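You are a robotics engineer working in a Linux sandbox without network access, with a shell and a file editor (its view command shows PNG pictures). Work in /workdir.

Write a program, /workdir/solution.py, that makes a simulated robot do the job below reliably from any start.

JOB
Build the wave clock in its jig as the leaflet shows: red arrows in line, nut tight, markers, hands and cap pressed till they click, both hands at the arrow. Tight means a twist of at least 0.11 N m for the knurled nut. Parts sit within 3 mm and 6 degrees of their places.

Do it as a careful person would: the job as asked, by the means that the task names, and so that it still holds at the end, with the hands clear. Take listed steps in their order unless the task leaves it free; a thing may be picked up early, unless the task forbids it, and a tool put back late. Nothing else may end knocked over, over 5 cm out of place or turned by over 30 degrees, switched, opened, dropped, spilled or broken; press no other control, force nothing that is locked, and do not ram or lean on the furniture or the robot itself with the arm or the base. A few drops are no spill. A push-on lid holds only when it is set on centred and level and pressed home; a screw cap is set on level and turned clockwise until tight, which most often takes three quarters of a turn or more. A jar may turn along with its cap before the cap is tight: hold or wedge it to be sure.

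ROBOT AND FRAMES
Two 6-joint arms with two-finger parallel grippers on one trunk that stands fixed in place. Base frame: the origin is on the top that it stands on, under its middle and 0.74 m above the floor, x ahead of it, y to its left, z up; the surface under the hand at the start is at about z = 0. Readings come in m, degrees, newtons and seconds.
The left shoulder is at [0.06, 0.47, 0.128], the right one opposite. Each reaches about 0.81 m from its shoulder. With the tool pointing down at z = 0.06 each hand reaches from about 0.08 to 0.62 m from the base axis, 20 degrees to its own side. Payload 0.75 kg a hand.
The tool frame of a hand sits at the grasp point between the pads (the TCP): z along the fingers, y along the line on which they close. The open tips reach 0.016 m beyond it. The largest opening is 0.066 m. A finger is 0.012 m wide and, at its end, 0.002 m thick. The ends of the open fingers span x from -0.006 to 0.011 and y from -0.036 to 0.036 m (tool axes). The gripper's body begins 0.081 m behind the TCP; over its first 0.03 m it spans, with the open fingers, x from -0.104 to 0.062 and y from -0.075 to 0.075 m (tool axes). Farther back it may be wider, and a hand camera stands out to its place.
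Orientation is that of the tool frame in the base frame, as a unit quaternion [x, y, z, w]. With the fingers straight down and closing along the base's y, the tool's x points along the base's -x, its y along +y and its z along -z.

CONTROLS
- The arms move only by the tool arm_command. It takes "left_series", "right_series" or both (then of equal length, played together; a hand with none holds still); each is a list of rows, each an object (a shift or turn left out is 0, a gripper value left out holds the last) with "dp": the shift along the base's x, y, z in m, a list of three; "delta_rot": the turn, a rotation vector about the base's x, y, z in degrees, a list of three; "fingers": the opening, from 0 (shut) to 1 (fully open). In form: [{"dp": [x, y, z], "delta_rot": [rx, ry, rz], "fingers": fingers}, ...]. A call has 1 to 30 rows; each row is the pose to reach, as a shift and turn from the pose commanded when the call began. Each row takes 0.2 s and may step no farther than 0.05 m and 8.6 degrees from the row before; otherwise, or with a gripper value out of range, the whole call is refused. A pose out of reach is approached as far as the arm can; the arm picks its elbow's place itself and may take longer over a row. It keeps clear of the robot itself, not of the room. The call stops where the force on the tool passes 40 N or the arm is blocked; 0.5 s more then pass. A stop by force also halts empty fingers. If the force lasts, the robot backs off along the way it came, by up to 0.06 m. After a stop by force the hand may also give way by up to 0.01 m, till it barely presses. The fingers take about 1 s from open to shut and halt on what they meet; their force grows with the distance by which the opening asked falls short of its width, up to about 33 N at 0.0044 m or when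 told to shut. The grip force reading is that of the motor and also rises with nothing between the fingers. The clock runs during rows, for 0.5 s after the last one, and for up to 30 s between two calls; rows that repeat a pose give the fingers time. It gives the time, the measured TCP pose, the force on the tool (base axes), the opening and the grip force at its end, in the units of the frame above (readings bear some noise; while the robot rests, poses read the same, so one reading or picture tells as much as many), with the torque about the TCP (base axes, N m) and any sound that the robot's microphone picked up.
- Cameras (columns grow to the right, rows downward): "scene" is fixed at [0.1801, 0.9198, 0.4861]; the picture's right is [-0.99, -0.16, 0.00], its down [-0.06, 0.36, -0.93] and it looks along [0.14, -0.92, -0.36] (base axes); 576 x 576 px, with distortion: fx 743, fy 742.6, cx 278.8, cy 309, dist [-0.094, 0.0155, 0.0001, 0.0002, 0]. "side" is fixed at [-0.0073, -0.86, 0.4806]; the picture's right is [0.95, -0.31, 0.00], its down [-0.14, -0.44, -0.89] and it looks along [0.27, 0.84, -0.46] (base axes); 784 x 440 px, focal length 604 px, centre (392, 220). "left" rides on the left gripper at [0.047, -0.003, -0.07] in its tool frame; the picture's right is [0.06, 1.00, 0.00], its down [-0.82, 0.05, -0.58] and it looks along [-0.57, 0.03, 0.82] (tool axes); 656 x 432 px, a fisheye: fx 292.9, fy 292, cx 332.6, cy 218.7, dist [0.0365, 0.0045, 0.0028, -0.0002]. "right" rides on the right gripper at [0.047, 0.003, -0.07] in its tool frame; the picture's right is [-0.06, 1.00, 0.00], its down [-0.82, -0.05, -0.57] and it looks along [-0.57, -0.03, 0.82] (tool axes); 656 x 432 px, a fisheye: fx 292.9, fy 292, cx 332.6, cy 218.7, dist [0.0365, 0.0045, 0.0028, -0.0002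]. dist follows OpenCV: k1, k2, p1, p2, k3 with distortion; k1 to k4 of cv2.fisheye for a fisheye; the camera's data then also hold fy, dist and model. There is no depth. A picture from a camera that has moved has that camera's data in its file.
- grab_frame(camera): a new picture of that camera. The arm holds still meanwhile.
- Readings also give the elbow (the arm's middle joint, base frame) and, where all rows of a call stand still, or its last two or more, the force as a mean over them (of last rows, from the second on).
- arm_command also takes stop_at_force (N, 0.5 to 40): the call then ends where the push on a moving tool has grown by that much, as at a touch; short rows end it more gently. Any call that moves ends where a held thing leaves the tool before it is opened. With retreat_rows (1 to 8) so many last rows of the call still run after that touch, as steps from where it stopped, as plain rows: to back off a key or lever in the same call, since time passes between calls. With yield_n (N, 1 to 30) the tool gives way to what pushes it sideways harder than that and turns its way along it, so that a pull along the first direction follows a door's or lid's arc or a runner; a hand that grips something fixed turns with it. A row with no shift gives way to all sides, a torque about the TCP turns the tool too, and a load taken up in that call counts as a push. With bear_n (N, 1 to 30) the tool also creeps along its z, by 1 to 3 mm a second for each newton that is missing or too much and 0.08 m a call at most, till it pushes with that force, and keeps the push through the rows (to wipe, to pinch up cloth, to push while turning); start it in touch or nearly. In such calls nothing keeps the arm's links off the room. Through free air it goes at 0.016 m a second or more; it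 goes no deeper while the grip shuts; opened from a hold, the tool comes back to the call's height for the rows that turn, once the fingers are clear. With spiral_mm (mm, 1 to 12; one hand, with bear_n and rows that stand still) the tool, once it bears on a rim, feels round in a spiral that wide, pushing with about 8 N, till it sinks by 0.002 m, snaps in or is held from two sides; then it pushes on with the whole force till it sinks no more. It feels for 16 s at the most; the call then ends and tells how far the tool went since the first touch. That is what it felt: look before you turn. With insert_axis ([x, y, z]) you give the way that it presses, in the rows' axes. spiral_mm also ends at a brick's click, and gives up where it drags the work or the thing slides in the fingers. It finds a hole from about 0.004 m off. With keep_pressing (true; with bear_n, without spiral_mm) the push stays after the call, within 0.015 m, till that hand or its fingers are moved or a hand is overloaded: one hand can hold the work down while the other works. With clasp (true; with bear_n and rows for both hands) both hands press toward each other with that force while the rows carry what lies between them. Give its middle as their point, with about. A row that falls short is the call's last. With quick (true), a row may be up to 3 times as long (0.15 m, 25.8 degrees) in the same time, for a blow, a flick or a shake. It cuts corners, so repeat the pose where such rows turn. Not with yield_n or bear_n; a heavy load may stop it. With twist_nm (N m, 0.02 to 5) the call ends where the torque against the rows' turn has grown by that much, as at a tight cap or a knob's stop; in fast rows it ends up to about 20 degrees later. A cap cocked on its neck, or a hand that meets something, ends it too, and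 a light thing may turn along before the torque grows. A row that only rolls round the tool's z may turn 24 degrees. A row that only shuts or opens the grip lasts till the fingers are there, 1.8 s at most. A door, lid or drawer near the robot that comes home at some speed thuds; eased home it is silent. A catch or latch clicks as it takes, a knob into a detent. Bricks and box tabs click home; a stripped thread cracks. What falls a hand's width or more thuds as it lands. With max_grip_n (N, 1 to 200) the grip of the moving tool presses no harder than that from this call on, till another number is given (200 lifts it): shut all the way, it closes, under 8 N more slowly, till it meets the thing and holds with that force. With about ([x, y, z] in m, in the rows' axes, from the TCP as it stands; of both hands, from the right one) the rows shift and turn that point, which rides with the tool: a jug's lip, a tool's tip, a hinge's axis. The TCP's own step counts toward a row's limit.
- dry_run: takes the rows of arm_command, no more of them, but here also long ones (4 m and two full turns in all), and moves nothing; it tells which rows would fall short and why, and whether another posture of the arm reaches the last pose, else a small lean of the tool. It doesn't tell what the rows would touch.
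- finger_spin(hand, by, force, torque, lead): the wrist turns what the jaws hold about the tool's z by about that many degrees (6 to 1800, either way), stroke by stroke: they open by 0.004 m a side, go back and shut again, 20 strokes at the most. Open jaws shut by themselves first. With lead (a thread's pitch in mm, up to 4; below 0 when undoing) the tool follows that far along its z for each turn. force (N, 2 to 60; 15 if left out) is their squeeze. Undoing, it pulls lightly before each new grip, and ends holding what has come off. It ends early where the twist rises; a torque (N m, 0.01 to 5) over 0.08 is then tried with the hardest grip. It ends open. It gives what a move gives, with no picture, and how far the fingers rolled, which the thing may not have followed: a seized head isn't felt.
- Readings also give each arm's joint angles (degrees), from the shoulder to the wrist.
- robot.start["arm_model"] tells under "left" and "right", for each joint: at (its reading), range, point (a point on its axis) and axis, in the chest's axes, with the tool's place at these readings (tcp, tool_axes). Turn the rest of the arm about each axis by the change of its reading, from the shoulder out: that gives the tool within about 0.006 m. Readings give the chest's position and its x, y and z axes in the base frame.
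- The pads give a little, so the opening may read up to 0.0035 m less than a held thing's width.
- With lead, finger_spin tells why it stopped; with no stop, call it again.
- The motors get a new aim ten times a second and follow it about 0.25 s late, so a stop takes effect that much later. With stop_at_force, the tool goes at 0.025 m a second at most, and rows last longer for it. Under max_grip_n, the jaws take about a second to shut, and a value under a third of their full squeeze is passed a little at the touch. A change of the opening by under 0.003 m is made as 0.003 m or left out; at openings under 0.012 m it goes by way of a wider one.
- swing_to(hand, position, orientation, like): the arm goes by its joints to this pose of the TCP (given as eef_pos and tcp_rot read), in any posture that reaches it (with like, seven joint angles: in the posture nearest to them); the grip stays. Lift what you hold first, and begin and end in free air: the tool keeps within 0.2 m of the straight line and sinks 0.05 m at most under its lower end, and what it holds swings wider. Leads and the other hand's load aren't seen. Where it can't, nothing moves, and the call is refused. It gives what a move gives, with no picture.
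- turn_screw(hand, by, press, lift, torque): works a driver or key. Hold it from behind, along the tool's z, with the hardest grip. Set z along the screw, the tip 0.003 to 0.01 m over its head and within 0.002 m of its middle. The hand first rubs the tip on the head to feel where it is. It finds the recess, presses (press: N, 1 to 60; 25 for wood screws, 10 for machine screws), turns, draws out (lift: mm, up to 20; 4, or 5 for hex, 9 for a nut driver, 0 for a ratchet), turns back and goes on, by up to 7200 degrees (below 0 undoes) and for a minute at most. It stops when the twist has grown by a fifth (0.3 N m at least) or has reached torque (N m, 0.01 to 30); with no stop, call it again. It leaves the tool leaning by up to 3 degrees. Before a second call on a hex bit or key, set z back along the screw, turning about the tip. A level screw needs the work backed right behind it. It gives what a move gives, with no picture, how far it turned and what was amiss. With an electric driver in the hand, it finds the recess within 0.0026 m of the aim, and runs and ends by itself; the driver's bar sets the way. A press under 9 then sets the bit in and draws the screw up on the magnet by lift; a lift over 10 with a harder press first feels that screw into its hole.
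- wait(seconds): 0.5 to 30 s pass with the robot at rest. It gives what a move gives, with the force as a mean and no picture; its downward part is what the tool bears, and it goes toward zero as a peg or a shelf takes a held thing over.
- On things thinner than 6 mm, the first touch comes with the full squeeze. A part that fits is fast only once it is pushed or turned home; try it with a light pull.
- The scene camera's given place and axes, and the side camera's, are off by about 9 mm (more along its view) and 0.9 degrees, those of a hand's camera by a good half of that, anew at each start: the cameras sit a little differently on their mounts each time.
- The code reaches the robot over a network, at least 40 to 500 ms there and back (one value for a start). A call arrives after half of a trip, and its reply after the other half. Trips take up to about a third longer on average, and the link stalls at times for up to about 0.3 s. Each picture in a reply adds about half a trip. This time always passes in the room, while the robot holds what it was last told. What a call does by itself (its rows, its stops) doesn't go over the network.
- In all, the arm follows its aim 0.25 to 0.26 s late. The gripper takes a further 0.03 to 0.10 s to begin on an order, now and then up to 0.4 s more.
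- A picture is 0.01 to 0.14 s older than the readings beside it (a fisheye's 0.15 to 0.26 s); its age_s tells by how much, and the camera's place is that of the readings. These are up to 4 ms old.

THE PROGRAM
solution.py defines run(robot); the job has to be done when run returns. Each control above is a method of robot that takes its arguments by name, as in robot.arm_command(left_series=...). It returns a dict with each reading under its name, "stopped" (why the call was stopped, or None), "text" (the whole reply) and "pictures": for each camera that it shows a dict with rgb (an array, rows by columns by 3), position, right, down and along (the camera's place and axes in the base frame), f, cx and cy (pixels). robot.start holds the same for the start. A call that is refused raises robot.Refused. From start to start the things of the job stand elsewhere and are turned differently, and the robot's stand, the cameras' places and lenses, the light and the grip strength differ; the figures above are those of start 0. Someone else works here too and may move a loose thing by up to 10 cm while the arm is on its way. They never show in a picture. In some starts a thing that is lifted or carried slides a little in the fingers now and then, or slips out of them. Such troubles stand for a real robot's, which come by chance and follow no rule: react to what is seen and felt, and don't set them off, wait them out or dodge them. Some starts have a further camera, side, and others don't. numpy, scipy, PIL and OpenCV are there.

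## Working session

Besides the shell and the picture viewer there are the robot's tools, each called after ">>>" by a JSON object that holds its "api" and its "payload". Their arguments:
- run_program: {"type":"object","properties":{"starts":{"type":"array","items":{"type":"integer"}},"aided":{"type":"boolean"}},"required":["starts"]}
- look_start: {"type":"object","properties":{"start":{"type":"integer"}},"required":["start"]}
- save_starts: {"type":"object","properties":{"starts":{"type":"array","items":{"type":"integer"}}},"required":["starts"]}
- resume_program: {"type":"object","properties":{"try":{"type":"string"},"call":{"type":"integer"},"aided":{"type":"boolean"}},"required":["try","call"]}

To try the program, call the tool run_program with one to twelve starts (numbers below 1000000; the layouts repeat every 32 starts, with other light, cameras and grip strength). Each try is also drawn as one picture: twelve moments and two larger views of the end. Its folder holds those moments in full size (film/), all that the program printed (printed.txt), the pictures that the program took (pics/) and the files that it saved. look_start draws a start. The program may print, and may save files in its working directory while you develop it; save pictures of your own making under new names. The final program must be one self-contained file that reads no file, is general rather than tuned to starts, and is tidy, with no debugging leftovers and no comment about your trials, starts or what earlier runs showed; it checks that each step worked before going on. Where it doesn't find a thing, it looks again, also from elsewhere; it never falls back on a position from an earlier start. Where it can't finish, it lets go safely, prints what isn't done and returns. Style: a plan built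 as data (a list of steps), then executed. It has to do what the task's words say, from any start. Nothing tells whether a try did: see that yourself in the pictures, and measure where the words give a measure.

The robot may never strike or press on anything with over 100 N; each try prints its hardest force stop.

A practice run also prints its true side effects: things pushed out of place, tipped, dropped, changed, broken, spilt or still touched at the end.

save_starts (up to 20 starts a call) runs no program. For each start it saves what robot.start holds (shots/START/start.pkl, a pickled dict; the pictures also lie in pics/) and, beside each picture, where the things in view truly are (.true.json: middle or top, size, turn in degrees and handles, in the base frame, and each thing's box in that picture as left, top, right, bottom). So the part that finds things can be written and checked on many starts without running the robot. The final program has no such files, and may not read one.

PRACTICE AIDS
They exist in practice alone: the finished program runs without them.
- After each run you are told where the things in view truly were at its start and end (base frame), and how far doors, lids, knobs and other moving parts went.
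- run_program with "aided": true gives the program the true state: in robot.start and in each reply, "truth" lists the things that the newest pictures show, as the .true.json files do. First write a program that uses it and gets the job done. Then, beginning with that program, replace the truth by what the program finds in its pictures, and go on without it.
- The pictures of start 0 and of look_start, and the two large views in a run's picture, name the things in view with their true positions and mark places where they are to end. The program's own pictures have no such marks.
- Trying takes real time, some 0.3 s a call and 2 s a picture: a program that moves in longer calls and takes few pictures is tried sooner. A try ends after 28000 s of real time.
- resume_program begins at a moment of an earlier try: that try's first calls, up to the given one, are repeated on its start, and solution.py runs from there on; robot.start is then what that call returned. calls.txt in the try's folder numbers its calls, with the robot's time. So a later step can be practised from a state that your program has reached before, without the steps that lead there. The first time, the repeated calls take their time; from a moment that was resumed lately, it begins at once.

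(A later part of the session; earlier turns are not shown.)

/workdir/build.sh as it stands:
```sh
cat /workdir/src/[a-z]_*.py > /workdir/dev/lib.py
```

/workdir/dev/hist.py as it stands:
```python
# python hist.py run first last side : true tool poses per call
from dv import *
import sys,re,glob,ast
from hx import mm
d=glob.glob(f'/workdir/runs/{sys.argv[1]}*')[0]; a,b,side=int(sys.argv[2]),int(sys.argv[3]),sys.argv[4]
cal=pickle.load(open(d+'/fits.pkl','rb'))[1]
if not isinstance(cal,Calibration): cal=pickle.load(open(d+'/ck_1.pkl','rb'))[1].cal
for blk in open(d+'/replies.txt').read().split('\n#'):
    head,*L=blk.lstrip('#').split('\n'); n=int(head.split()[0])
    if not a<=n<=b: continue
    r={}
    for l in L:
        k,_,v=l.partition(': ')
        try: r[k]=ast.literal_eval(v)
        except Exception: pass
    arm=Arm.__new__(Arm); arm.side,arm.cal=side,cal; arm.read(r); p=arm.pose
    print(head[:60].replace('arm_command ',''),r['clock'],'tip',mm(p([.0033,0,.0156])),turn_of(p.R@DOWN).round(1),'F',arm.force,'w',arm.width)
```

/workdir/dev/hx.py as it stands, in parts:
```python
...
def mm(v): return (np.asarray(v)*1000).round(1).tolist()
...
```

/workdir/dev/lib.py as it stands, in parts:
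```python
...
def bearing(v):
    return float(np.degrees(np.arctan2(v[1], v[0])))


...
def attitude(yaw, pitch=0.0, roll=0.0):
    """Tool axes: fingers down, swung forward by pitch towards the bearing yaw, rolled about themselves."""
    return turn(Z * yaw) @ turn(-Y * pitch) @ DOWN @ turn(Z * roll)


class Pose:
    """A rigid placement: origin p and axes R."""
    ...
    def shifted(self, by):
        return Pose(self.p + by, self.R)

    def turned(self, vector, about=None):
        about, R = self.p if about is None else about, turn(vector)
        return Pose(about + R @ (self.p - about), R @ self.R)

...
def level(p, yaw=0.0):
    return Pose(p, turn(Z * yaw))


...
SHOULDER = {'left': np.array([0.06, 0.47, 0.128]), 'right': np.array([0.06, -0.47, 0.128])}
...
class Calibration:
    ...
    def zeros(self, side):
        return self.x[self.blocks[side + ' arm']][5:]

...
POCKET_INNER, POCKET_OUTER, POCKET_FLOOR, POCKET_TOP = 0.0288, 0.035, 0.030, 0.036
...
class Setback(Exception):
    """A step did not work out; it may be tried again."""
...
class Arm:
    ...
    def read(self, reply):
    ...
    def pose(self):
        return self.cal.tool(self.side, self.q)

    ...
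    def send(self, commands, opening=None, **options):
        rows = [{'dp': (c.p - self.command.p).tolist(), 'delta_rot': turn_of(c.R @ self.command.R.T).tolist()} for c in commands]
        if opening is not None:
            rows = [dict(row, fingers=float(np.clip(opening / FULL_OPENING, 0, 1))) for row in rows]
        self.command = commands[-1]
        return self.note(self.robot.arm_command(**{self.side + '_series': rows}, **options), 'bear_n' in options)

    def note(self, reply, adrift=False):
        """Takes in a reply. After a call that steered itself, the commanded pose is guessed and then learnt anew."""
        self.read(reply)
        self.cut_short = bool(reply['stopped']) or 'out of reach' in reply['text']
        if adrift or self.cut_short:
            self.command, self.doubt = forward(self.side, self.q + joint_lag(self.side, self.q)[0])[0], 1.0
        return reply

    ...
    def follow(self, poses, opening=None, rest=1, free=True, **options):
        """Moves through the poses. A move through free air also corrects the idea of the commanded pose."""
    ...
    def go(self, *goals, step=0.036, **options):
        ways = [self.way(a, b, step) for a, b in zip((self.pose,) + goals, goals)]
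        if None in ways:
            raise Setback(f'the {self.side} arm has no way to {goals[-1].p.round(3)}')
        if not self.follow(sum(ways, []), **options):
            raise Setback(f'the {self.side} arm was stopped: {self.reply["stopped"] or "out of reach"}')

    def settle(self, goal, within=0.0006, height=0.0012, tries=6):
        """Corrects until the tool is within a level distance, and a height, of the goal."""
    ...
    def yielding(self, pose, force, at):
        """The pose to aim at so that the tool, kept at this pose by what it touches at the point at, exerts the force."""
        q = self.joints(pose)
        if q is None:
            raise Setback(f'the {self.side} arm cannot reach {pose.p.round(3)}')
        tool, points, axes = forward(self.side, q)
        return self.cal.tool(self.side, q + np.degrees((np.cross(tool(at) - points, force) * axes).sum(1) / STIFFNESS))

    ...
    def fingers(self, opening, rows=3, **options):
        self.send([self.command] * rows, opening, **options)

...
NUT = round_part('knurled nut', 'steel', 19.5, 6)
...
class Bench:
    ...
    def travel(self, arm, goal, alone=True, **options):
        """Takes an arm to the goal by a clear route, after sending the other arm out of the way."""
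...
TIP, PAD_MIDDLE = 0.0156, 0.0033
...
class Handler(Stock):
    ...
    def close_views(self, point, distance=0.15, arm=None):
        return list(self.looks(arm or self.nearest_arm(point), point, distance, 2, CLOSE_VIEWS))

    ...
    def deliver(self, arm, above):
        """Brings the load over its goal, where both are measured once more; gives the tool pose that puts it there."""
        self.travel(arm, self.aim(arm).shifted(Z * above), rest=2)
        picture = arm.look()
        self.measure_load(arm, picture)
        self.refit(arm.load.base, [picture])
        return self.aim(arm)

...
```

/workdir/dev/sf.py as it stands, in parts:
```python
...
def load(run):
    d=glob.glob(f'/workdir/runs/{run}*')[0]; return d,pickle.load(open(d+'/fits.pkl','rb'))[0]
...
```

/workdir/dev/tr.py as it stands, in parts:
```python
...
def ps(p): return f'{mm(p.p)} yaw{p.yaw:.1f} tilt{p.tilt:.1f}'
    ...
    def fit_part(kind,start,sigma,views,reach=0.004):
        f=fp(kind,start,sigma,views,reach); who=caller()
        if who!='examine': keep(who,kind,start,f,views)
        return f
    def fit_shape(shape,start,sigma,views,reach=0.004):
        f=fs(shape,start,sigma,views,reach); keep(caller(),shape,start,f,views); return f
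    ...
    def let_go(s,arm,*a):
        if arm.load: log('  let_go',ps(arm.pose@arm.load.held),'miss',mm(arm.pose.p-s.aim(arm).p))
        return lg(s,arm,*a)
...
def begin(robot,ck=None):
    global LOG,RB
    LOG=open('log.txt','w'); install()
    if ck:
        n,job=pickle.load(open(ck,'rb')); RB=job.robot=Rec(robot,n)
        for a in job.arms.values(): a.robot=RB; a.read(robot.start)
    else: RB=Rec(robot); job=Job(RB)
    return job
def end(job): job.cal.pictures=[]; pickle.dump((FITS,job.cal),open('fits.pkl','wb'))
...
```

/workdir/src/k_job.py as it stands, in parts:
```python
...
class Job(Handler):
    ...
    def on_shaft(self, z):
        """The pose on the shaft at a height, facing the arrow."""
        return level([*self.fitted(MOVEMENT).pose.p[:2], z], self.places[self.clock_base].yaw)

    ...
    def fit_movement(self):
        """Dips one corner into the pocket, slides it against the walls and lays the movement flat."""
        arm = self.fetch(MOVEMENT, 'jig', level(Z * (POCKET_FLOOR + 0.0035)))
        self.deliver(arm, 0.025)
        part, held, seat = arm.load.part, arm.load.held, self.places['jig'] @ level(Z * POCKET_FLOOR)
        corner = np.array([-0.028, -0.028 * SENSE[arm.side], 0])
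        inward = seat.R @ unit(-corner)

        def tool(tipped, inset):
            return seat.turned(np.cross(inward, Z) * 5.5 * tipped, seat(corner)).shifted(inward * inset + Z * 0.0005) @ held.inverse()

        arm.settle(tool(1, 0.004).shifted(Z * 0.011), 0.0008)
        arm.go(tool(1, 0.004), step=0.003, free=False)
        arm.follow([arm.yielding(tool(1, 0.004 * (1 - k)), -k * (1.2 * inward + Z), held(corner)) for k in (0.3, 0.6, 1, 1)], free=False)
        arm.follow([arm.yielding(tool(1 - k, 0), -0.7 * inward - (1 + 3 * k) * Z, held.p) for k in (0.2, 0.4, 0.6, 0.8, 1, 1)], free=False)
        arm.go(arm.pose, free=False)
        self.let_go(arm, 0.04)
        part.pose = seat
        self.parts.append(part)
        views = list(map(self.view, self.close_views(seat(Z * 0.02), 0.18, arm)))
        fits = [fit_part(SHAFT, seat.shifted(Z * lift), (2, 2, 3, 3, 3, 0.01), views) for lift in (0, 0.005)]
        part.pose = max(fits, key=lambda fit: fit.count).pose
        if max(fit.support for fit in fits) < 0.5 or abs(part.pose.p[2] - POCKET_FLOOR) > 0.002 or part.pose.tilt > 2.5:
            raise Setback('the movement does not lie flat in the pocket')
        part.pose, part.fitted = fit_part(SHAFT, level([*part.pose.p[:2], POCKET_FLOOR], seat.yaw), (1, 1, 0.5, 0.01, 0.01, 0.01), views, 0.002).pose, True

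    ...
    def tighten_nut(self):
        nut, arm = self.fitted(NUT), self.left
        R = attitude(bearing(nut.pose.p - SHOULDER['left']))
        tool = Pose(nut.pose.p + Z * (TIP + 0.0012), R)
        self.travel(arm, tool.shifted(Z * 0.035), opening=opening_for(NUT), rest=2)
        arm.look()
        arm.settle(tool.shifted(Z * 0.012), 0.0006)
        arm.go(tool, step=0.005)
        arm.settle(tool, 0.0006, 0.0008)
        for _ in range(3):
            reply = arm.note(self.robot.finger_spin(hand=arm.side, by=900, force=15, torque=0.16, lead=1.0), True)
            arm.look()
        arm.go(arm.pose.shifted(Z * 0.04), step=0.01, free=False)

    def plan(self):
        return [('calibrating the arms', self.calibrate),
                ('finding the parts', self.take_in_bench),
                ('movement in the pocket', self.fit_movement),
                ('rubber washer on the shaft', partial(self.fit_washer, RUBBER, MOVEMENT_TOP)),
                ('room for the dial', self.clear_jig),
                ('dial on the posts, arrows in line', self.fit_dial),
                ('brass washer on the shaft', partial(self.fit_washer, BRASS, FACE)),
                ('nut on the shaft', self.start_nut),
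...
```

```bash
cd /workdir/runs; awk '/STEP 2/{f=1} f' 021_start7/log.txt | cut -c1-260 | grep -v examine | head -120
```

```text
#98 STEP 2 movement in the pocket
#102   plan_move clock movement [323.4, -419.7, 0.0] yaw125.5 tilt0.1 right lean 15/15 depth 3.5 to jig [353.4, 50.8, 33.5] yaw0.2 tilt0.0 q [ 14.   9. 124.  -5.  64. -18.] [ 57.  45.  55.  10.  70. 143.] cpu0.2
#104   fit take clock movement d [0.3, -0.1, -0.0] [-0.   0.  -0.1] sup 0.90/228 -> [323.7, -419.8, 0.0] yaw125.3 tilt0.1
#109   take w 0.055 cpu0.1
#114   fit measure_load clock movement d [0.7, -0.1, -0.3] [0.2 0.1 0. ] sup 0.83/208 -> [0.7, -0.1, -0.3]
#114   fit measure_load clock movement d [0.7, -0.1, 3.2] [0.2 0.1 0. ] sup 0.83/208 -> [0.7, -0.1, -0.3]
#114   fit measure_load clock movement d [0.7, -0.1, 6.7] [0.2 0.1 0. ] sup 0.83/208 -> [0.7, -0.1, -0.3]
#114   fit refit jig_shape d [-0.3, -0.2, 0.0] [-0. -0. -0.] sup 0.69/71 -> [353.1, 50.6, 0.0] yaw0.2 tilt0.0
#123   let_go [353.0, 50.4, 33.2] yaw0.1 tilt0.2 miss [-0.2, -0.2, -0.3]
#131   fit fit_movement shaft d [0.2, -0.4, 0.8] [-0.1 -0.4 -0. ] sup 0.90/111 -> [353.4, 50.2, 30.8] yaw0.2 tilt0.4
#131   fit fit_movement shaft d [0.2, -0.4, -4.1] [-0.2 -0.4 -0. ] sup 0.90/111 -> [353.3, 50.2, 30.9] yaw0.2 tilt0.4
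#131   fit fit_movement shaft d [-0.2, 0.1, 0.5] [-0. -0. -0.] sup 0.87/106 -> [353.2, 50.4, 30.5] yaw0.2 tilt0.0
#131 DONE 2 clock 336.9 289.5
#131 STEP 3 rubber washer on the shaft
#135   fit refit board_shape d [0.1, 0.1, 0.2] [ 0. -0.  0.] sup 0.88/132 -> [438.7, -229.6, 0.2] yaw-88.0 tilt0.0
#135   plan_move rubber washer [410.8, -140.3, 16.2] yaw-88.1 tilt0.1 right lean 15/15 depth 4.5 to jig [353.2, 50.4, 52.0] yaw60.2 tilt0.0 q [42. 24. 97.  3. 46. -7.] [60. 44. 55.  2. 69. -1.] cpu0.3
#137   fit take rubber washer d [0.0, 0.5, 0.0] [ 0. -0. -0.] sup 0.86/82 -> [410.9, -139.7, 16.2] yaw-88.1 tilt0.1
#145   take w 0.0211 cpu0.1
#147   fit measure_load rubber washer d [0.5, -0.0, -0.7] [-0.  -0.7 -0. ] sup 0.75/46 -> [0.5, -0.0, -0.7]
#147   fit measure_load rubber washer d [0.7, -0.0, 2.6] [-0.  -0.8 -0. ] sup 0.75/46 -> [0.6, -0.0, -0.9]
#147   fit measure_load rubber washer d [-0.3, -0.0, -1.7] [ 0.  0. -0.] sup 0.08/5 -> [-0.3, -0.0, -8.7]
#147   fit refit jig_shape d [0.3, -0.1, -0.1] [-0.  -0.   0.1] sup 0.53/49 -> [353.4, 50.5, -0.2] yaw0.2 tilt0.0
#154   let_go [353.3, 50.5, 52.6] yaw60.4 tilt0.1 miss [-0.2, 0.2, 0.6]
#163   press height 1.4 cpu0.1
#163 DONE 3 clock 400.9 289.5
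#163 STEP 4 room for the dial
#167   plan_move small marker [397.5, -66.9, 5.2] yaw-0.0 tilt0.0 right lean 0/0 depth 4.5 to rack [256.3, -250.0, 13.8] yaw45.2 tilt0.0 q [ 50.  41.  66.   1.  75. -71.] [ 47.   2. 128.   2.  52.   1.] cpu3.3
#170   fit take small marker d [-0.7, 0.3, 0.0] [-0.  0. -0.] sup 0.22/13 -> [396.8, -66.5, 5.2] yaw-0.0 tilt0.0
#170 SETBACK the small marker is no longer where it was seen
#170 STEP 4 room for the dial
#174 DONE 4 clock 436.5 289.5
#174 STEP 5 dial on the posts, arrows in line
#179   fit refit dial_shape d [0.3, -0.1, 0.1] [-0. -0. -0.] sup 0.91/308 -> [264.5, 298.8, 46.1] yaw-4.9 tilt0.1
#179   plan_dial_grip [303.3, 382.2, 66.5] yaw-25.0 tilt100.0 q [-16.  28. 123.  50. 100. 111.] [ 20.  38. 104.  87.  86. 128.] cpu1.3
#189   fit watch_dial dial_shape d [-1.3, -4.7, -1.8] [ 1.  -0.3  0.1] sup 0.89/160 -> [352.0, 45.6, 110.9] yaw0.3 tilt7.6
#189   fit watch_dial dial_shape d [-0.0, -0.0, -0.0] [ 0. -0.  0.] sup 0.88/159 -> [352.0, 45.6, 110.9] yaw0.3 tilt7.6
#191   fit watch_dial dial_shape d [0.2, 0.0, 0.5] [-0.  -0.1  0. ] sup 0.91/170 -> [353.6, 49.9, 98.6] yaw0.0 tilt6.5
#191   fit watch_dial dial_shape d [-0.0, -0.0, 0.0] [-0.  0.  0.] sup 0.91/170 -> [353.6, 49.9, 98.6] yaw0.0 tilt6.5
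#193   fit watch_dial dial_shape d [0.1, 0.0, -0.1] [-0.  0. -0.] sup 0.91/184 -> [353.7, 50.5, 72.3] yaw0.2 tilt6.4
#193   fit watch_dial dial_shape d [0.0, -0.0, 0.0] [0. 0. 0.] sup 0.91/184 -> [353.7, 50.5, 72.3] yaw0.2 tilt6.4
#195   fit watch_dial dial_shape d [0.1, -0.0, -0.2] [0.1 0.  0. ] sup 0.92/186 -> [353.4, 50.7, 71.7] yaw0.1 tilt6.6
#195   fit watch_dial dial_shape d [0.0, -0.0, -0.0] [0. 0. 0.] sup 0.92/186 -> [353.4, 50.7, 71.7] yaw0.1 tilt6.6
#197   fit watch_dial dial_shape d [-0.2, -0.0, 0.1] [-0.   0.1 -0. ] sup 0.90/181 -> [354.7, 50.1, 72.3] yaw0.1 tilt6.5
#197   fit watch_dial dial_shape d [0.0, -0.0, 0.0] [-0.  0.  0.] sup 0.90/181 -> [354.7, 50.1, 72.3] yaw0.1 tilt6.5
#199   fit watch_dial dial_shape d [0.1, -0.1, -0.1] [0. 0. 0.] sup 0.92/185 -> [354.0, 50.3, 71.9] yaw0.1 tilt6.5
#199   fit watch_dial dial_shape d [-0.0, -0.0, 0.0] [ 0. -0. -0.] sup 0.92/185 -> [354.0, 50.3, 71.9] yaw0.1 tilt6.5
#201   fit watch_dial dial_shape d [-0.2, 0.0, -0.0] [ 0.  0. -0.] sup 0.91/183 -> [353.4, 50.5, 71.6] yaw0.1 tilt6.5
#201   fit watch_dial dial_shape d [-0.0, 0.0, -0.0] [-0. -0. -0.] sup 0.91/183 -> [353.4, 50.5, 71.6] yaw0.1 tilt6.5
#203   fit watch_dial dial_shape d [0.0, 0.1, -0.4] [ 0.1 -0.2 -0.1] sup 0.90/182 -> [353.9, 50.3, 71.8] yaw0.1 tilt6.6
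#203   fit watch_dial dial_shape d [-0.0, 0.0, -0.0] [ 0. -0.  0.] sup 0.90/182 -> [353.9, 50.3, 71.8] yaw0.1 tilt6.6
#205   fit watch_dial dial_shape d [0.1, 0.1, 0.3] [-0.3  0.  -0. ] sup 0.91/184 -> [354.1, 50.1, 66.3] yaw0.2 tilt6.2
#205   fit watch_dial dial_shape d [0.0, 0.0, 0.0] [-0. -0. -0.] sup 0.91/184 -> [354.1, 50.1, 66.3] yaw0.2 tilt6.2
#212   fit watch_dial dial_shape d [0.8, 0.8, 0.6] [-0.1 -0.   0.1] sup 0.94/204 -> [354.3, 51.1, 55.6] yaw0.3 tilt0.1
#212   fit watch_dial dial_shape d [0.0, 0.0, 0.0] [-0.  0. -0.] sup 0.94/204 -> [354.3, 51.1, 55.6] yaw0.3 tilt0.1
#214 DONE 5 clock 481.9 524.6
#214 STEP 6 brass washer on the shaft
#218   fit refit board_shape d [3.8, 1.0, 0.1] [ 0.  -0.   3.2] sup 0.82/133 -> [442.5, -228.6, 0.1] yaw-84.8 tilt0.0
#218   plan_move brass washer [415.2, -201.9, 16.2] yaw-88.1 tilt0.0 right lean 15/15 depth 4.5 to dial [353.5, 50.3, 61.0] yaw60.3 tilt0.0 q [ 37.  18. 107.  -1.  43.   5.] [60. 43. 54.  2. 70. -1.] cpu0.3
#220   fit take brass washer d [0.3, 0.2, -0.0] [-0.  0.  0.] sup 0.70/55 -> [415.6, -201.7, 16.2] yaw-88.1 tilt0.0
#228   take w 0.0176 cpu0.1
#230   fit measure_load brass washer d [0.4, -0.1, -0.1] [-0.   0.8  0. ] sup 1.00/47 -> [0.4, -0.1, -0.1]
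#230   fit measure_load brass washer d [0.6, -0.1, 3.3] [-0.   0.7  0. ] sup 1.00/47 -> [0.6, -0.1, -0.2]
#230   fit measure_load brass washer d [-0.4, -0.0, -0.5] [-0.  -0.6  0. ] sup 0.18/10 -> [-0.4, -0.0, -7.5]
#230   fit refit dial_shape d [-0.1, 0.2, 0.4] [ 0. -0.  0.] sup 0.93/100 -> [354.2, 51.3, 55.4] yaw0.4 tilt0.0
#236   let_go [353.0, 50.1, 63.0] yaw60.3 tilt0.3 miss [-0.4, -0.4, 2.0]
#244   press height 0.5 cpu0.1
#244 DONE 6 clock 586.0 524.6
#244 STEP 7 nut on the shaft
#248   fit refit board_shape d [0.2, -0.1, -0.1] [ 0. -0.  0.] sup 0.93/158 -> [442.7, -228.7, -0.1] yaw-84.8 tilt0.0
#252   fit refit board_shape d [-0.2, 0.1, -0.0] [0. 0. 0.] sup 0.89/149 -> [442.5, -228.6, -0.0] yaw-84.8 tilt0.1
#252   plan_move knurled nut [420.3, -260.8, 16.0] yaw-84.8 tilt0.0 right lean 15/15 depth 6.0 to dial [353.4, 50.5, 62.0] yaw60.4 tilt0.0 q [ 29.  14. 113.   4.  40.  -9.] [60. 43. 53.  2. 71. -1.] cpu0.2
#254   fit take knurled nut d [0.5, 0.1, 0.0] [-0.  0. -0.] sup 0.83/70 -> [420.8, -260.7, 16.0] yaw-84.8 tilt0.0
#262   take w 0.017 cpu0.1
#264   fit measure_load knurled nut d [0.4, -0.0, -0.3] [0.  0.4 0. ] sup 0.98/46 -> [0.4, -0.0, -0.3]
#264   fit measure_load knurled nut d [0.5, -0.0, 3.2] [0.  0.3 0. ] sup 0.98/47 -> [0.5, -0.0, -0.3]
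#264   fit measure_load knurled nut d [0.4, 0.0, -4.1] [-0.   0.7  0. ] sup 0.21/12 -> [0.5, 0.0, -11.1]
#264   fit refit dial_shape d [0.0, -0.5, 0.7] [ 0. -0.  0.] sup 0.94/102 -> [354.2, 50.7, 55.7] yaw0.4 tilt0.0
#269   let_go [354.2, 51.5, 66.6] yaw60.4 tilt0.3 miss [0.8, 1.5, 4.6]
#272 DONE 7 clock 646.2 524.6
#272 STEP 8 nut tight
#286   NOTE left None ['fingers rolled: 691.0', 'strokes: 7'] at [351.6, 50.0, 76.3] w 0.0659
#288   NOTE left the arm has no room for the strokes ['fingers rolled: 183.0', 'strokes: 5', 'stopped: the arm has no room for the strokes'] at [353.2, 49.8, 75.1] w 0.0176
#290   NOTE left the arm has no room for the strokes ['fingers rolled: 153.0', 'strokes: 5', 'stopped: the arm has no room for the strokes'] at [352.6, 50.7, 78.2] w 0.0182
#292 DONE 8 clock 651.3 858.0
```

View /workdir/runs/021_start7/film.png

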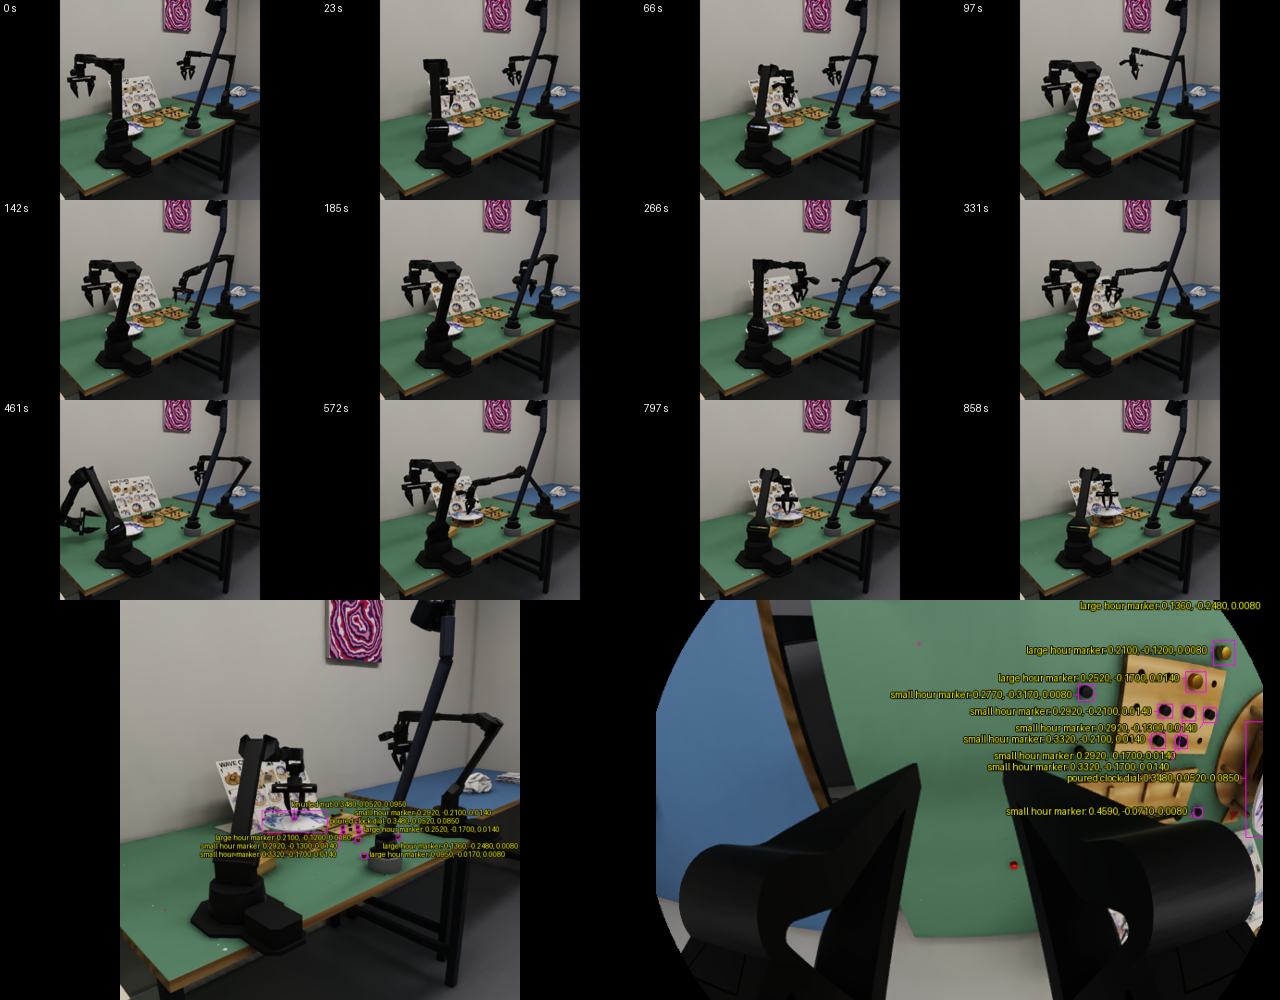

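```bash
cd /workdir/runs; for s in 28 6; do echo == $s; awk '/STEP 7/{f=1} f' 021_start$s/log.txt | cut -c1-230 | grep -v examine; done; cd ../dev; python hist.py 021_start7 273 292 left; grep -A24 '^#288' ../runs/021_start7/replies.txt | grep -v '^right'
```

```text
== 28
#281 STEP 7 nut on the shaft
#285   fit refit board_shape d [-0.3, -0.3, 0.4] [ 0.  -0.1  0. ] sup 0.82/129 -> [453.6, -228.7, 0.4] yaw-81.7 tilt0.1
#285   plan_move knurled nut [433.6, -262.1, 16.1] yaw-81.8 tilt0.0 right lean 10/10 depth 6.0 to dial [254.7, 49.9, 62.0] yaw75.2 tilt0.0 q [ 28.  18. 106.   2.  49.  -8.] [68. 38. 63.  1. 73. -4.] cpu0.2
#287   fit take knurled nut d [-0.1, -0.2, 0.0] [ 0. -0. -0.] sup 0.85/72 -> [433.5, -262.3, 16.1] yaw-81.8 tilt0.0
#291   take w 0.0173 cpu0.1
#293   fit measure_load knurled nut d [0.4, -0.0, -0.8] [-0.   0.2 -0. ] sup 0.92/45 -> [0.4, -0.0, -0.8]
#293   fit measure_load knurled nut d [0.4, -0.0, 2.6] [-0.   0.1  0. ] sup 0.92/45 -> [0.5, -0.0, -0.9]
#293   fit measure_load knurled nut d [0.1, 0.1, -0.2] [-0.   0.1  0. ] sup 0.22/12 -> [0.1, 0.1, -7.2]
#293   fit refit dial_shape d [-0.2, -0.5, 0.7] [-0. -0.  0.] sup 0.97/66 -> [254.5, 50.4, 55.7] yaw0.2 tilt0.0
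#296   let_go [254.0, 49.3, 64.0] yaw75.1 tilt0.2 miss [-0.4, -0.1, 2.0]
#299 DONE 7 clock 643.2 561.2
#299 STEP 8 nut tight
#308   NOTE left None ['fingers rolled: 690.0', 'strokes: 5'] at [255.2, 53.6, 71.0] w 0.066
#310   NOTE left None ['fingers rolled: 540.0', 'strokes: 4'] at [255.9, 49.9, 77.7] w 0.0656
#312   NOTE left None ['fingers rolled: 255.0', 'strokes: 3'] at [257.3, 48.7, 71.9] w 0.066
#314 DONE 8 clock 647.9 880.0
== 6
#207 STEP 7 nut on the shaft
#211   fit refit board_shape d [-0.3, -0.4, 0.2] [ 0.  -0.   0.1] sup 0.85/152 -> [441.4, -234.5, 0.2] yaw-87.5 tilt0.0
#211   plan_move knurled nut [417.8, -265.8, 16.1] yaw-90.1 tilt0.0 right lean 15/15 depth 6.0 to dial [353.9, 50.1, 62.0] yaw59.9 tilt0.0 q [ 29.  13. 115.   2.  38.  -4.] [60. 43. 55.  2. 69. -3.] cpu0.2
#213   fit take knurled nut d [-0.0, 0.1, 0.0] [-0.  0. -0.] sup 0.82/72 -> [417.8, -265.6, 16.1] yaw-90.1 tilt0.0
#216   take w 0.017 cpu0.1
#218   fit measure_load knurled nut d [0.7, -0.0, -0.2] [-0.   0.9  0. ] sup 1.00/49 -> [0.7, -0.0, -0.2]
#218   fit measure_load knurled nut d [0.8, -0.0, 3.3] [-0.   0.8  0. ] sup 1.00/49 -> [0.8, -0.0, -0.2]
#218   fit measure_load knurled nut d [-0.1, 0.0, -2.9] [ 0. -0. -0.] sup 0.20/13 -> [-0.2, -0.0, -9.9]
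#218   fit refit dial_shape d [0.4, -0.5, 0.4] [-0. -0. -0.] sup 0.93/128 -> [354.4, 51.2, 55.4] yaw-0.1 tilt0.0
#222   let_go [353.8, 48.8, 63.3] yaw59.9 tilt0.1 miss [-0.5, -0.8, 1.3]
#225 DONE 7 clock 550.1 453.1
#225 STEP 8 nut tight
#233   NOTE left None ['fingers rolled: 527.0', 'strokes: 9'] at [355.1, 50.1, 81.1] w 0.0298
#235   NOTE left the grip shut on nothing ['fingers rolled: 132.0', 'strokes: 4', 'stopped: the grip shut on nothing'] at [354.2, 49.4, 81.6] w 0.0043
#237   NOTE left the arm has no room for the strokes ['fingers rolled: 118.0', 'strokes: 4', 'stopped: the arm has no room for the strokes'] at [354.2, 49.5, 85.1] w 0.0043
#238 SETBACK the left arm has no way to [0.354 0.049 0.125]
#238 STEP 8 nut tight
#238 SETBACK the left arm has no way to [0.354 0.05  0.114]
273 {} [20] 651.3 tip [268.0, 447.4, 208.5] [ 0.4 -0.1 -0.1] F [ 0.9 -0.8 -1.1] w 0.0659
274 {} [18] 655.7 tip [352.5, 52.3, 102.2] [  0.2  -0.1 -54.9] F [ 2.2 -2.9  0.9] w 0.033
276 {} [4] 657.8 tip [351.9, 52.3, 78.6] [  0.2   0.  -54.9] F [-5.2  6.7 -1.2] w 0.033
277 {} [4] 659.5 tip [352.8, 51.2, 77.1] [ -0.   -0.4 -54.9] F [ 3.  -6.5  0.7] w 0.033
278 {} [4] 661.1 tip [351.7, 52.2, 75.9] [ -0.   -0.1 -55.3] F [ 2.9 -4.4  0.8] w 0.033
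279 {} [8] 663.5 tip [351.5, 52.5, 62.4] [  0.1   0.2 -54.8] F [ 3.7 -5.3  1.8] w 0.033
280 {} [4] 665.1 tip [351.0, 53.4, 61.1] [  0.2   0.3 -55.3] F [ 4.6 -8.5 -0.1] w 0.033
281 {} [4] 666.8 tip [351.5, 52.9, 62.2] [  0.1   0.2 -54.8] F [ 1.5 -2.1 -1.4] w 0.033
282 {} [4] 668.4 tip [351.7, 52.6, 61.9] [  0.1  -0.  -55.3] F [ 5.4 -6.5  0.5] w 0.033
283 {} [4] 670.0 tip [351.1, 53.4, 62.2] [  0.1   0.2 -54.8] F [ 1.  -1.7 -0.8] w 0.033
284 {} [4] 671.5 tip [352.1, 52.1, 63.4] [ -0.   -0.1 -55.2] F [ 4.6 -6.6  0.5] w 0.033
285 {} [4] 673.2 tip [350.6, 53.9, 61.4] [  0.1   0.2 -54.9] F [-0.7  0.1 -3.1] w 0.033
286 finger_spin {'hand': 'left', 'by': 900, 'force': 15, 'to 755.9 tip [354.8, 48.6, 60.8] [ -0.8   0.8 158.5] F [ 1.9 -2.6  0.1] w 0.0659
288 finger_spin {'hand': 'left', 'by': 900, 'force': 15, 'to 797.2 tip [355.5, 47.3, 59.5] [ -0.9  -0.  130.7] F [-0.1  0.2 -1.2] w 0.0176
290 finger_spin {'hand': 'left', 'by': 900, 'force': 15, 'to 854.8 tip [355.4, 48.7, 62.6] [ -0.9  -0.9 140.6] F [ 4.7 -6.6  1.7] w 0.0182
292 {} [10] 858.0 tip [353.6, 50.2, 95.5] [  0.   -1.5 140.4] F [ 1.5 -1.2 -4.8] w 0.0176
#288 finger_spin {'hand': 'left', 'by': 900, 'force': 15, 'torque': 0.16, 'lead': 1.0} []
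clock: 797.2
left_eef_pos: [0.35, 0.051, 0.0777]
left_tcp_rot: [0.907, -0.422, -0.003, 0.008]
left_contact_force: [-0.1, 0.2, -1.2]
left_ft_torque: [0.09, 0.22, 0.03]
left_grip_width: 0.0176
left_grip_force: 13.1
left_joint angles: [54.9, 33.8, 0.0, 69.1, 0.9, 76.9, -175.2]
left_elbow: [0.1839, 0.2928, 0.3439]
chest position: [0.0, -0.0001, 0.1281]
chest axes: [[1.0, 0.0, 0.0], [0.0, 1.0, 0.0], [0.0, 0.0, 1.0]]
fingers rolled: 183.0
strokes: 5
stopped: the arm has no room for the strokes
#290 finger_spin {'hand': 'left', 'by': 900, 'force': 15, 'torque': 0.16, 'lead': 1.0} []
clock: 854.8
```

```bash
cd /workdir/runs; awk '/STEP 2/{f=1} /STEP 3/{f=0} f' 021_start28/log.txt | cut -c1-230 | grep -v examine; cd ../dev; python hist.py 021_start28 108 128 right
```

```text
#102 STEP 2 movement in the pocket
#106   plan_move clock movement [322.4, -417.8, 0.1] yaw148.4 tilt0.3 right lean 0/0 depth 4.5 to jig [255.4, 50.2, 33.5] yaw0.3 tilt0.0 q [ 11.  -0. 134.  -0.  49.  46.] [  69.   47.   50.   -0.   87. -108.] cpu0.4
#108   fit take clock movement d [-0.3, 0.4, 0.0] [-0.   0.  -0.1] sup 0.79/258 -> [322.1, -417.4, 0.1] yaw148.4 tilt0.3
#112   take w 0.0551 cpu0.1
#117   fit measure_load clock movement d [0.4, -0.0, 0.8] [ 0.   0.2 -0.1] sup 0.75/255 -> [0.4, -0.0, 0.8]
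#117   fit measure_load clock movement d [0.4, -0.1, 4.2] [ 0.   0.1 -0.1] sup 0.76/260 -> [0.4, -0.1, 0.7]
#117   fit measure_load clock movement d [0.3, -0.1, 7.7] [ 0.   0.1 -0.1] sup 0.76/259 -> [0.4, -0.1, 0.7]
#117   fit refit jig_shape d [0.5, 0.3, 0.1] [ 0.  -0.   0.1] sup 0.55/48 -> [255.9, 50.5, 0.0] yaw0.3 tilt0.0
#125   let_go [254.4, 53.3, 39.6] yaw0.6 tilt0.6 miss [-1.6, 2.6, 6.1]
#132   fit fit_movement shaft d [-0.6, 2.2, 5.4] [ 5.7 -2.2  0. ] sup 0.84/93 -> [255.4, 52.7, 35.3] yaw0.2 tilt6.1
#132   fit fit_movement shaft d [-0.6, 2.1, 0.5] [ 5.5 -2.1  0. ] sup 0.86/95 -> [255.3, 52.5, 35.5] yaw0.2 tilt5.9
#132 SETBACK the movement does not lie flat in the pocket
#132 STEP 2 movement in the pocket
#136   plan_move clock movement [254.3, 52.4, 35.5] yaw1.7 tilt6.2 left lean 7/5 depth 2.5 to jig [255.9, 50.5, 33.5] yaw0.3 tilt0.0 q [66. 31. 79. -2. 77. 68.] [64. 28. 84.  2. 70. 63.] cpu0.9
#139   fit take clock movement d [-0.2, 0.7, 0.0] [ 0.  -0.  -0.3] sup 0.61/165 -> [254.0, 53.1, 35.5] yaw1.4 tilt6.2
#144   take w 0.0551 cpu0.3
#146   fit measure_load clock movement d [1.8, 0.1, -1.1] [ 0.4  0.2 -0. ] sup 0.78/217 -> [1.8, 0.1, -1.1]
#146   fit measure_load clock movement d [1.8, 0.1, 2.4] [ 0.4  0.2 -0. ] sup 0.78/217 -> [1.8, 0.1, -1.1]
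#146   fit measure_load clock movement d [-3.1, 0.2, 5.8] [ 0.4 -0.2 -0.1] sup 0.47/128 -> [-3.1, 0.2, -1.2]
#146   fit refit jig_shape d [-0.5, 0.0, -0.0] [-0.  -0.  -0.1] sup 0.61/59 -> [255.4, 50.5, -0.0] yaw0.2 tilt0.0
#151   let_go [255.3, 51.1, 31.1] yaw0.2 tilt0.2 miss [-0.1, 0.5, -2.3]
#158   fit fit_movement shaft d [-0.3, 0.6, -0.3] [ 0.5  0.1 -0. ] sup 0.74/66 -> [255.1, 51.1, 29.7] yaw0.2 tilt0.5
#158   fit fit_movement shaft d [-0.5, 0.9, -2.3] [ 0.5 -0.2 -0. ] sup 0.60/53 -> [254.9, 51.4, 32.6] yaw0.2 tilt0.5
#158   fit fit_movement shaft d [-0.0, -0.2, -0.1] [0. 0. 0.] sup 0.76/67 -> [255.1, 50.9, 29.9] yaw0.2 tilt0.0
#158 DONE 2 clock 326.2 365.4
109 {} [4] 256.1 tip [322.6, -416.8, 23.5] [  0.4   0.1 -31.5] F [ 4.3  1.2 -1. ] w 0.0656
110 {} [8] 258.2 tip [322.7, -417.9, 3.2] [  0.4   0.  -31.6] F [-1.2 -0.4 -0.9] w 0.0656
111 {'max_grip_n': 200} [6] 260.4 tip [322.1, -418.0, 3.2] [  0.3   0.2 -31.5] F [-1.7  0.5 -0.6] w 0.0551
112 {} [8] 262.6 tip [321.2, -418.0, 23.4] [  0.3   0.2 -31.7] F [ 2.   0.7 -3.5] w 0.0551
113 {} [30] 269.2 tip [321.9, -417.6, 24.1] [  0.3   0.1 -31.6] F [-2.1 -1.1 -1.6] w 0.0551
114 {} [4] 270.6 tip [322.1, -417.6, 24.3] [  0.3   0.1 -31.6] F [-1.9 -1.3 -2.4] w 0.0551
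115 {} [30] 277.2 tip [284.1, -171.3, 63.2] [ 0.   0.2 82. ] F [-4.  -5.4 -2.2] w 0.0551
116 {} [28] 283.4 tip [255.4, 50.2, 63.1] [   0.2    0.2 -179.5] F [0.8 0.4 0.2] w 0.0551
118 {} [4] 284.9 tip [258.6, 53.0, 42.4] [   5.4    5.6 -179.5] F [ 5.1 13.1 -0.1] w 0.0551
119 {} [4] 286.3 tip [258.2, 52.3, 44.0] [   5.4    5.4 -179.5] F [ 3.  10.5 -1. ] w 0.0551
120 {} [4] 287.7 tip [258.7, 52.9, 44.8] [   5.7    5.8 -179.2] F [ 1.2  3.5 -2.7] w 0.0551
121 {} [4] 289.1 tip [258.8, 52.5, 47.4] [   5.7    6.  -179.3] F [ 0.4  2.2 -2.4] w 0.0551
122 {} [9] 291.4 tip [259.3, 54.0, 40.3] [   6.1    6.6 -179.2] F [-0.2 -2.3  0.2] w 0.0551
123 {} [7] 293.4 tip [254.0, 52.1, 39.4] [   6.1    6.7 -179.3] F [ 3.8 10.5 -0.2] w 0.0551
124 {} [9] 295.8 tip [254.5, 52.0, 39.6] [   0.     0.6 -179.3] F [1.6 3.6 8.8] w 0.0551
125 {} [4] 297.1 tip [254.5, 53.2, 42.0] [   0.1    1.  -179.3] F [ 4.6 10.7 -0.4] w 0.0551
126 {} [2] 298.3 tip [255.0, 53.0, 42.1] [   0.4    0.9 -179.3] F [ 3.8 10.1  0.9] w 0.0592
127 {} [2] 299.4 tip [254.9, 53.0, 42.2] [   0.4    0.9 -179.3] F [ 0.1  0.8 -1.4] w 0.066
128 {} [10] 302.0 tip [255.5, 53.2, 85.1] [   0.8    1.1 -179.3] F [2.1 7.9 0.9] w 0.066
```

```bash
cd /workdir; python - <<'E'
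p='src/k_job.py'; s=open(p).read()
old=s[s.index("        arm.settle(tool(1, 0.004).shifted(Z * 0.011), 0.0008)"):s.index("        arm.go(arm.pose, free=False)\n        self.let_go(arm, 0.04)")]
new='''        for _ in range(3):
            arm.settle(tool(1, 0.004).shifted(Z * 0.011), 0.0008, 0.003)
            arm.go(tool(1, 0.004), step=0.003, free=False)
            arm.follow([arm.yielding(tool(1, 0.004 - 0.0065 * k), -k * (inward + Z), held(corner)) for k in (0.25, 0.5, 0.75, 1, 1)], free=False)
            arm.follow([arm.yielding(tool(1 - k, -0.002), -0.6 * inward - (1 + 3 * k) * Z, held.p) for k in (0.2, 0.4, 0.6, 0.8, 1, 1)], free=False)
            if (arm.pose @ held).p[2] < POCKET_FLOOR + 0.003:
                break
            arm.go(arm.pose.shifted(Z * 0.012), step=0.006, free=False)
            self.deliver(arm, 0.025)
            held, seat = arm.load.held, self.places['jig'] @ level(Z * POCKET_FLOOR)
        else:
            raise Setback('the movement does not go into the pocket')
'''
s=s.replace(old,new); open(p,'w').write(s)
E
sh build.sh
cat > solution.py <<'E'
import sys; sys.path.insert(0,'/workdir/dev')
from tr import *
import tr
def run(robot):
    job=begin(robot,'/workdir/runs/021_start6/ck_7.pkl'); arm=job.left
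    try:
        V=list(map(job.view,job.close_views(job.on_shaft(0.065).p,0.15,arm)))
        f=lib.fit_part(NUT,job.on_shaft(0.062),(2,2,3,2,2,.01),V); print('nut',ps(f.pose),f.support)
        d=lib.fit_shape(partial(dial_shape,centre=False),job.places['dial'],(2,2,1,.5,.5,2),V); print('dial',ps(d.pose),d.support)
        c=f.pose.p*[1,1,0]; z=f.pose.p[2]; yaw=bearing(c-SHOULDER['left'])
        def tool(roll,z):
            R=attitude(yaw,0,roll); return Pose(c+Z*z-R@[0.0015,0,TIP],R)
        def st(tag): r=arm.reply; print(tag,'J6 %.1f'%arm.q[5],'tip',mm(arm.pose([.0015,0,TIP])-c),'T',r['left_ft_torque'],'F',arm.force,'w',arm.width,r['left_grip_force'],note(r) or '')
        job.travel(arm,tool(-120,z+0.03),opening=0.03)
        arm.settle(tool(-120,z+0.012),0.0007); 
        for k in range(10):
            zz=max(z+0.001-0.00067*k,0.0585)
            arm.go(tool(-120,zz),step=0.005,opening=0.03); arm.settle(tool(-120,zz),0.001,0.001,3)
            arm.fingers(0,4,max_grip_n=20); st('shut')
            ok=arm.follow([tool(r,zz-0.0005-(r+120)/360e3) for r in np.linspace(-112,96,27)],free=False,twist_nm=0.06); st('rolled')
            if not ok: break
            arm.fingers(0.03,2)
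            arm.follow([tool(r,zz) for r in np.linspace(88,-120,27)])
        q0=arm.q[5]; roll=-(q0+job.cal.zeros('left')[5])
        for k in range(14):
            arm.send([arm.command.turned(arm.command.R[:,2]*a) for a in (2,4,6,6,6)]); st(f'+{6*k+6} ({q0-arm.q[5]:.1f})')
            if abs(arm.reply['left_ft_torque'][2])>0.4: break
        arm.fingers(0.03,3); arm.go(arm.pose.shifted(Z*0.03),step=0.01,free=False)
        V=list(map(job.view,job.close_views(job.on_shaft(0.065).p,0.15,arm)))
        f=lib.fit_part(NUT,job.on_shaft(0.058),(2,2,3,2,2,.01),V); print('nut',ps(f.pose),f.support)
        d=lib.fit_shape(partial(dial_shape,centre=False),job.places['dial'],(2,2,1,.5,.5,9),V,0.015); print('dial',ps(d.pose),d.support)
    except Exception: print(traceback.format_exc()[-900:])
    finally: end(job)
E
```

```text
(no output)
```

>>> {"api": "resume_program", "payload": {"try": "021_start6", "call": 225}}

```text
start 6: the program ran to its end; ended at 853 s after 89 calls; force stops 0; side effects: none; picture: runs/022_start6/film.png
truly, at the start (base frame, m): clock movement middle [0.287, -0.346, 0.027], turned -15.0 degrees; poured clock dial middle [0.279, 0.329, 0.043], turned -115.0 degrees; rubber washer middle [0.41, -0.145, 0.018], turned -90.0 degrees; brass washer middle [0.41, -0.205, 0.017], turned -90.0 degrees; knurled nut middle [0.41, -0.265, 0.019], turned -90.0 degrees; large hour marker middle [0.163, -0.083, 0.008], turned 75.0 degrees; large hour marker middle [0.252, -0.17, 0.014], turned -90.0 degrees; large hour marker middle [0.102, -0.148, 0.008], turned -138.0 degrees; large hour marker middle [0.166, -0.303, 0.008], turned -93.0 degrees; small hour marker middle [0.384, -0.087, 0.008], turned -11.0 degrees; small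 hour marker middle [0.292, -0.17, 0.014], turned -90.0 degrees; small hour marker middle [0.292, -0.21, 0.014], turned -90.0 degrees; small hour marker middle [0.292, -0.25, 0.014], turned -90.0 degrees; small hour marker middle [0.37, -0.133, 0.006], turned 96.0 degrees; small hour marker middle [0.332, -0.17, 0.014], turned -90.0 degrees; small hour marker middle [0.332, -0.21, 0.014], turned -90.0 degrees
truly, at the end (base frame, m): clock movement middle [0.361, 0.05, 0.057], turned -91.0 degrees; poured clock dial middle [0.351, 0.05, 0.052], turned -90.0 degrees; rubber washer middle [0.35, 0.051, 0.048], turned -69.0 degrees; brass washer middle [0.35, 0.05, 0.056], turned -53.0 degrees; knurled nut middle [0.35, 0.05, 0.059], turned -40.0 degrees; large hour marker middle [0.163, -0.083, 0.008], turned 75.0 degrees; large hour marker middle [0.252, -0.17, 0.014], turned -90.0 degrees; large hour marker middle [0.102, -0.148, 0.008], turned -138.0 degrees; large hour marker middle [0.166, -0.303, 0.008], turned -93.0 degrees; small hour marker middle [0.384, -0.087, 0.008], turned -11.0 degrees; small hour marker middle [0.292, -0.17, 0.014], turned -90.0 degrees; small hour marker middle [0.292, -0.21, 0.014], turned -90.0 degrees; small hour marker middle [0.292, -0.25, 0.014], turned -90.0 degrees; small hour marker middle [0.37, -0.133, 0.006], turned 96.0 degrees; small hour marker middle [0.332, -0.17, 0.014], turned -90.0 degrees; small hour marker middle [0.332, -0.21, 0.014], turned -90.0 degrees
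.4] w 0.0186 17.1 
rolled J6 -93.7 tip [0.3, 0.1, 59.4] T [-0.15, -0.15, 0.02] F [-0.3 -0.1 -0.4] w 0.0186 17.8 
shut J6 122.1 tip [0.1, 0.3, 59.3] T [-0.08, -0.08, -0.01] F [ 0.6 -1.3 -0.4] w 0.018 18.1 
rolled J6 -93.7 tip [0.5, -0.3, 58.9] T [0.22, 0.09, -0.02] F [ 5.3 -7.8  0.3] w 0.0174 18.7 
shut J6 122.1 tip [0.5, -0.0, 58.8] T [0.23, 0.09, -0.03] F [ 5.6 -8.5  0.3] w 0.018 18.9 
rolled J6 -93.4 tip [0.5, 0.3, 58.3] T [-0.18, -0.13, 0.0] F [ 0.8 -0.4 -0.7] w 0.0174 19.9 
shut J6 122.1 tip [0.1, 0.0, 58.0] T [0.2, 0.14, 0.0] F [ 5.  -8.1  1.2] w 0.018 19.2 
rolled J6 -93.4 tip [0.2, -0.1, 57.6] T [0.23, 0.14, 0.01] F [ 6.4 -7.9  1. ] w 0.018 19.5 
shut J6 122.2 tip [0.4, 0.6, 58.6] T [0.07, 0.05, 0.01] F [ 2.8 -2.8 -0.6] w 0.0186 17.6 
rolled J6 -93.4 tip [-0.3, -0.4, 58.1] T [-0.12, -0.15, 0.02] F [0.2 0.1 0. ] w 0.0186 17.8 
shut J6 122.1 tip [-0.0, 0.3, 59.1] T [0.06, -0.04, 0.01] F [-2.1  1.9 -0.7] w 0.0183 19.2 
rolled J6 -93.3 tip [0.3, -0.8, 58.7] T [-0.12, -0.14, 0.09] F [ 0.9 -1.1 -1.7] w 0.0174 18.8 
+6 (5.8) J6 116.1 tip [-0.5, -0.2, 58.3] T [0.18, 0.07, 0.03] F [ 3.2 -4.1 -0.9] w 0.0304 0.0 
+12 (11.8) J6 110.2 tip [-0.7, 0.4, 58.2] T [0.15, 0.0, -0.02] F [ 2.6 -4.5 -1.1] w 0.0304 0.0 
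+18 (17.5) J6 104.4 tip [-0.7, 0.3, 58.4] T [0.12, -0.01, -0.02] F [ 2.3 -3.4 -1. ] w 0.0304 0.1 
+24 (24.0) J6 98.0 tip [-0.5, 0.0, 58.6] T [0.07, -0.03, -0.03] F [ 3.  -3.6 -0.2] w 0.0304 0.0 
+30 (29.5) J6 92.4 tip [-0.9, 0.7, 58.8] T [0.2, 0.02, 0.0] F [ 2.4 -3.6 -0.5] w 0.0304 0.1 
+36 (35.8) J6 86.1 tip [-1.0, 0.8, 59.0] T [0.16, 0.06, 0.0] F [ 2.7 -4.2  0. ] w 0.0304 0.0 
+42 (41.5) J6 80.4 tip [-1.8, 1.6, 59.4] T [-0.15, -0.14, 0.0] F [-3.4  4.4 -2.1] w 0.0304 0.0 
+48 (47.8) J6 74.1 tip [-1.2, 1.1, 60.0] T [-0.05, -0.06, -0.02] F [-0.2 -0.8 -0.6] w 0.0304 0.1 
+54 (53.8) J6 68.1 tip [-1.5, 1.7, 60.2] T [-0.16, -0.18, 0.04] F [-2.8  5.2 -2.7] w 0.0304 0.2 
+60 (59.7) J6 62.2 tip [-1.9, 1.7, 60.5] T [-0.14, -0.16, 0.02] F [-4.1  4.7 -1.9] w 0.0304 0.1 
+66 (65.8) J6 56.1 tip [-0.9, 0.9, 60.6] T [-0.14, -0.15, -0.01] F [-0.6  0.6 -1.2] w 0.0304 0.1 
+72 (71.8) J6 50.1 tip [-0.9, 1.0, 60.6] T [-0.03, -0.06, 0.01] F [ 1.  -1.1 -0.8] w 0.0304 0.0 
+78 (77.7) J6 44.2 tip [-0.9, 1.2, 60.7] T [-0.01, -0.1, -0.01] F [-0.4 -1.3 -1.5] w 0.0304 0.0 
+84 (83.7) J6 38.2 tip [-0.8, 1.3, 60.9] T [-0.07, -0.1, 0.01] F [ 0.7 -0.9 -0.6] w 0.0304 0.0 
nut [353.5, 51.1, 56.6] yaw-0.1 tilt3.0 0.6639344262295082
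dial [354.1, 51.1, 55.5] yaw-0.1 tilt0.1 0.9461279461279462
```

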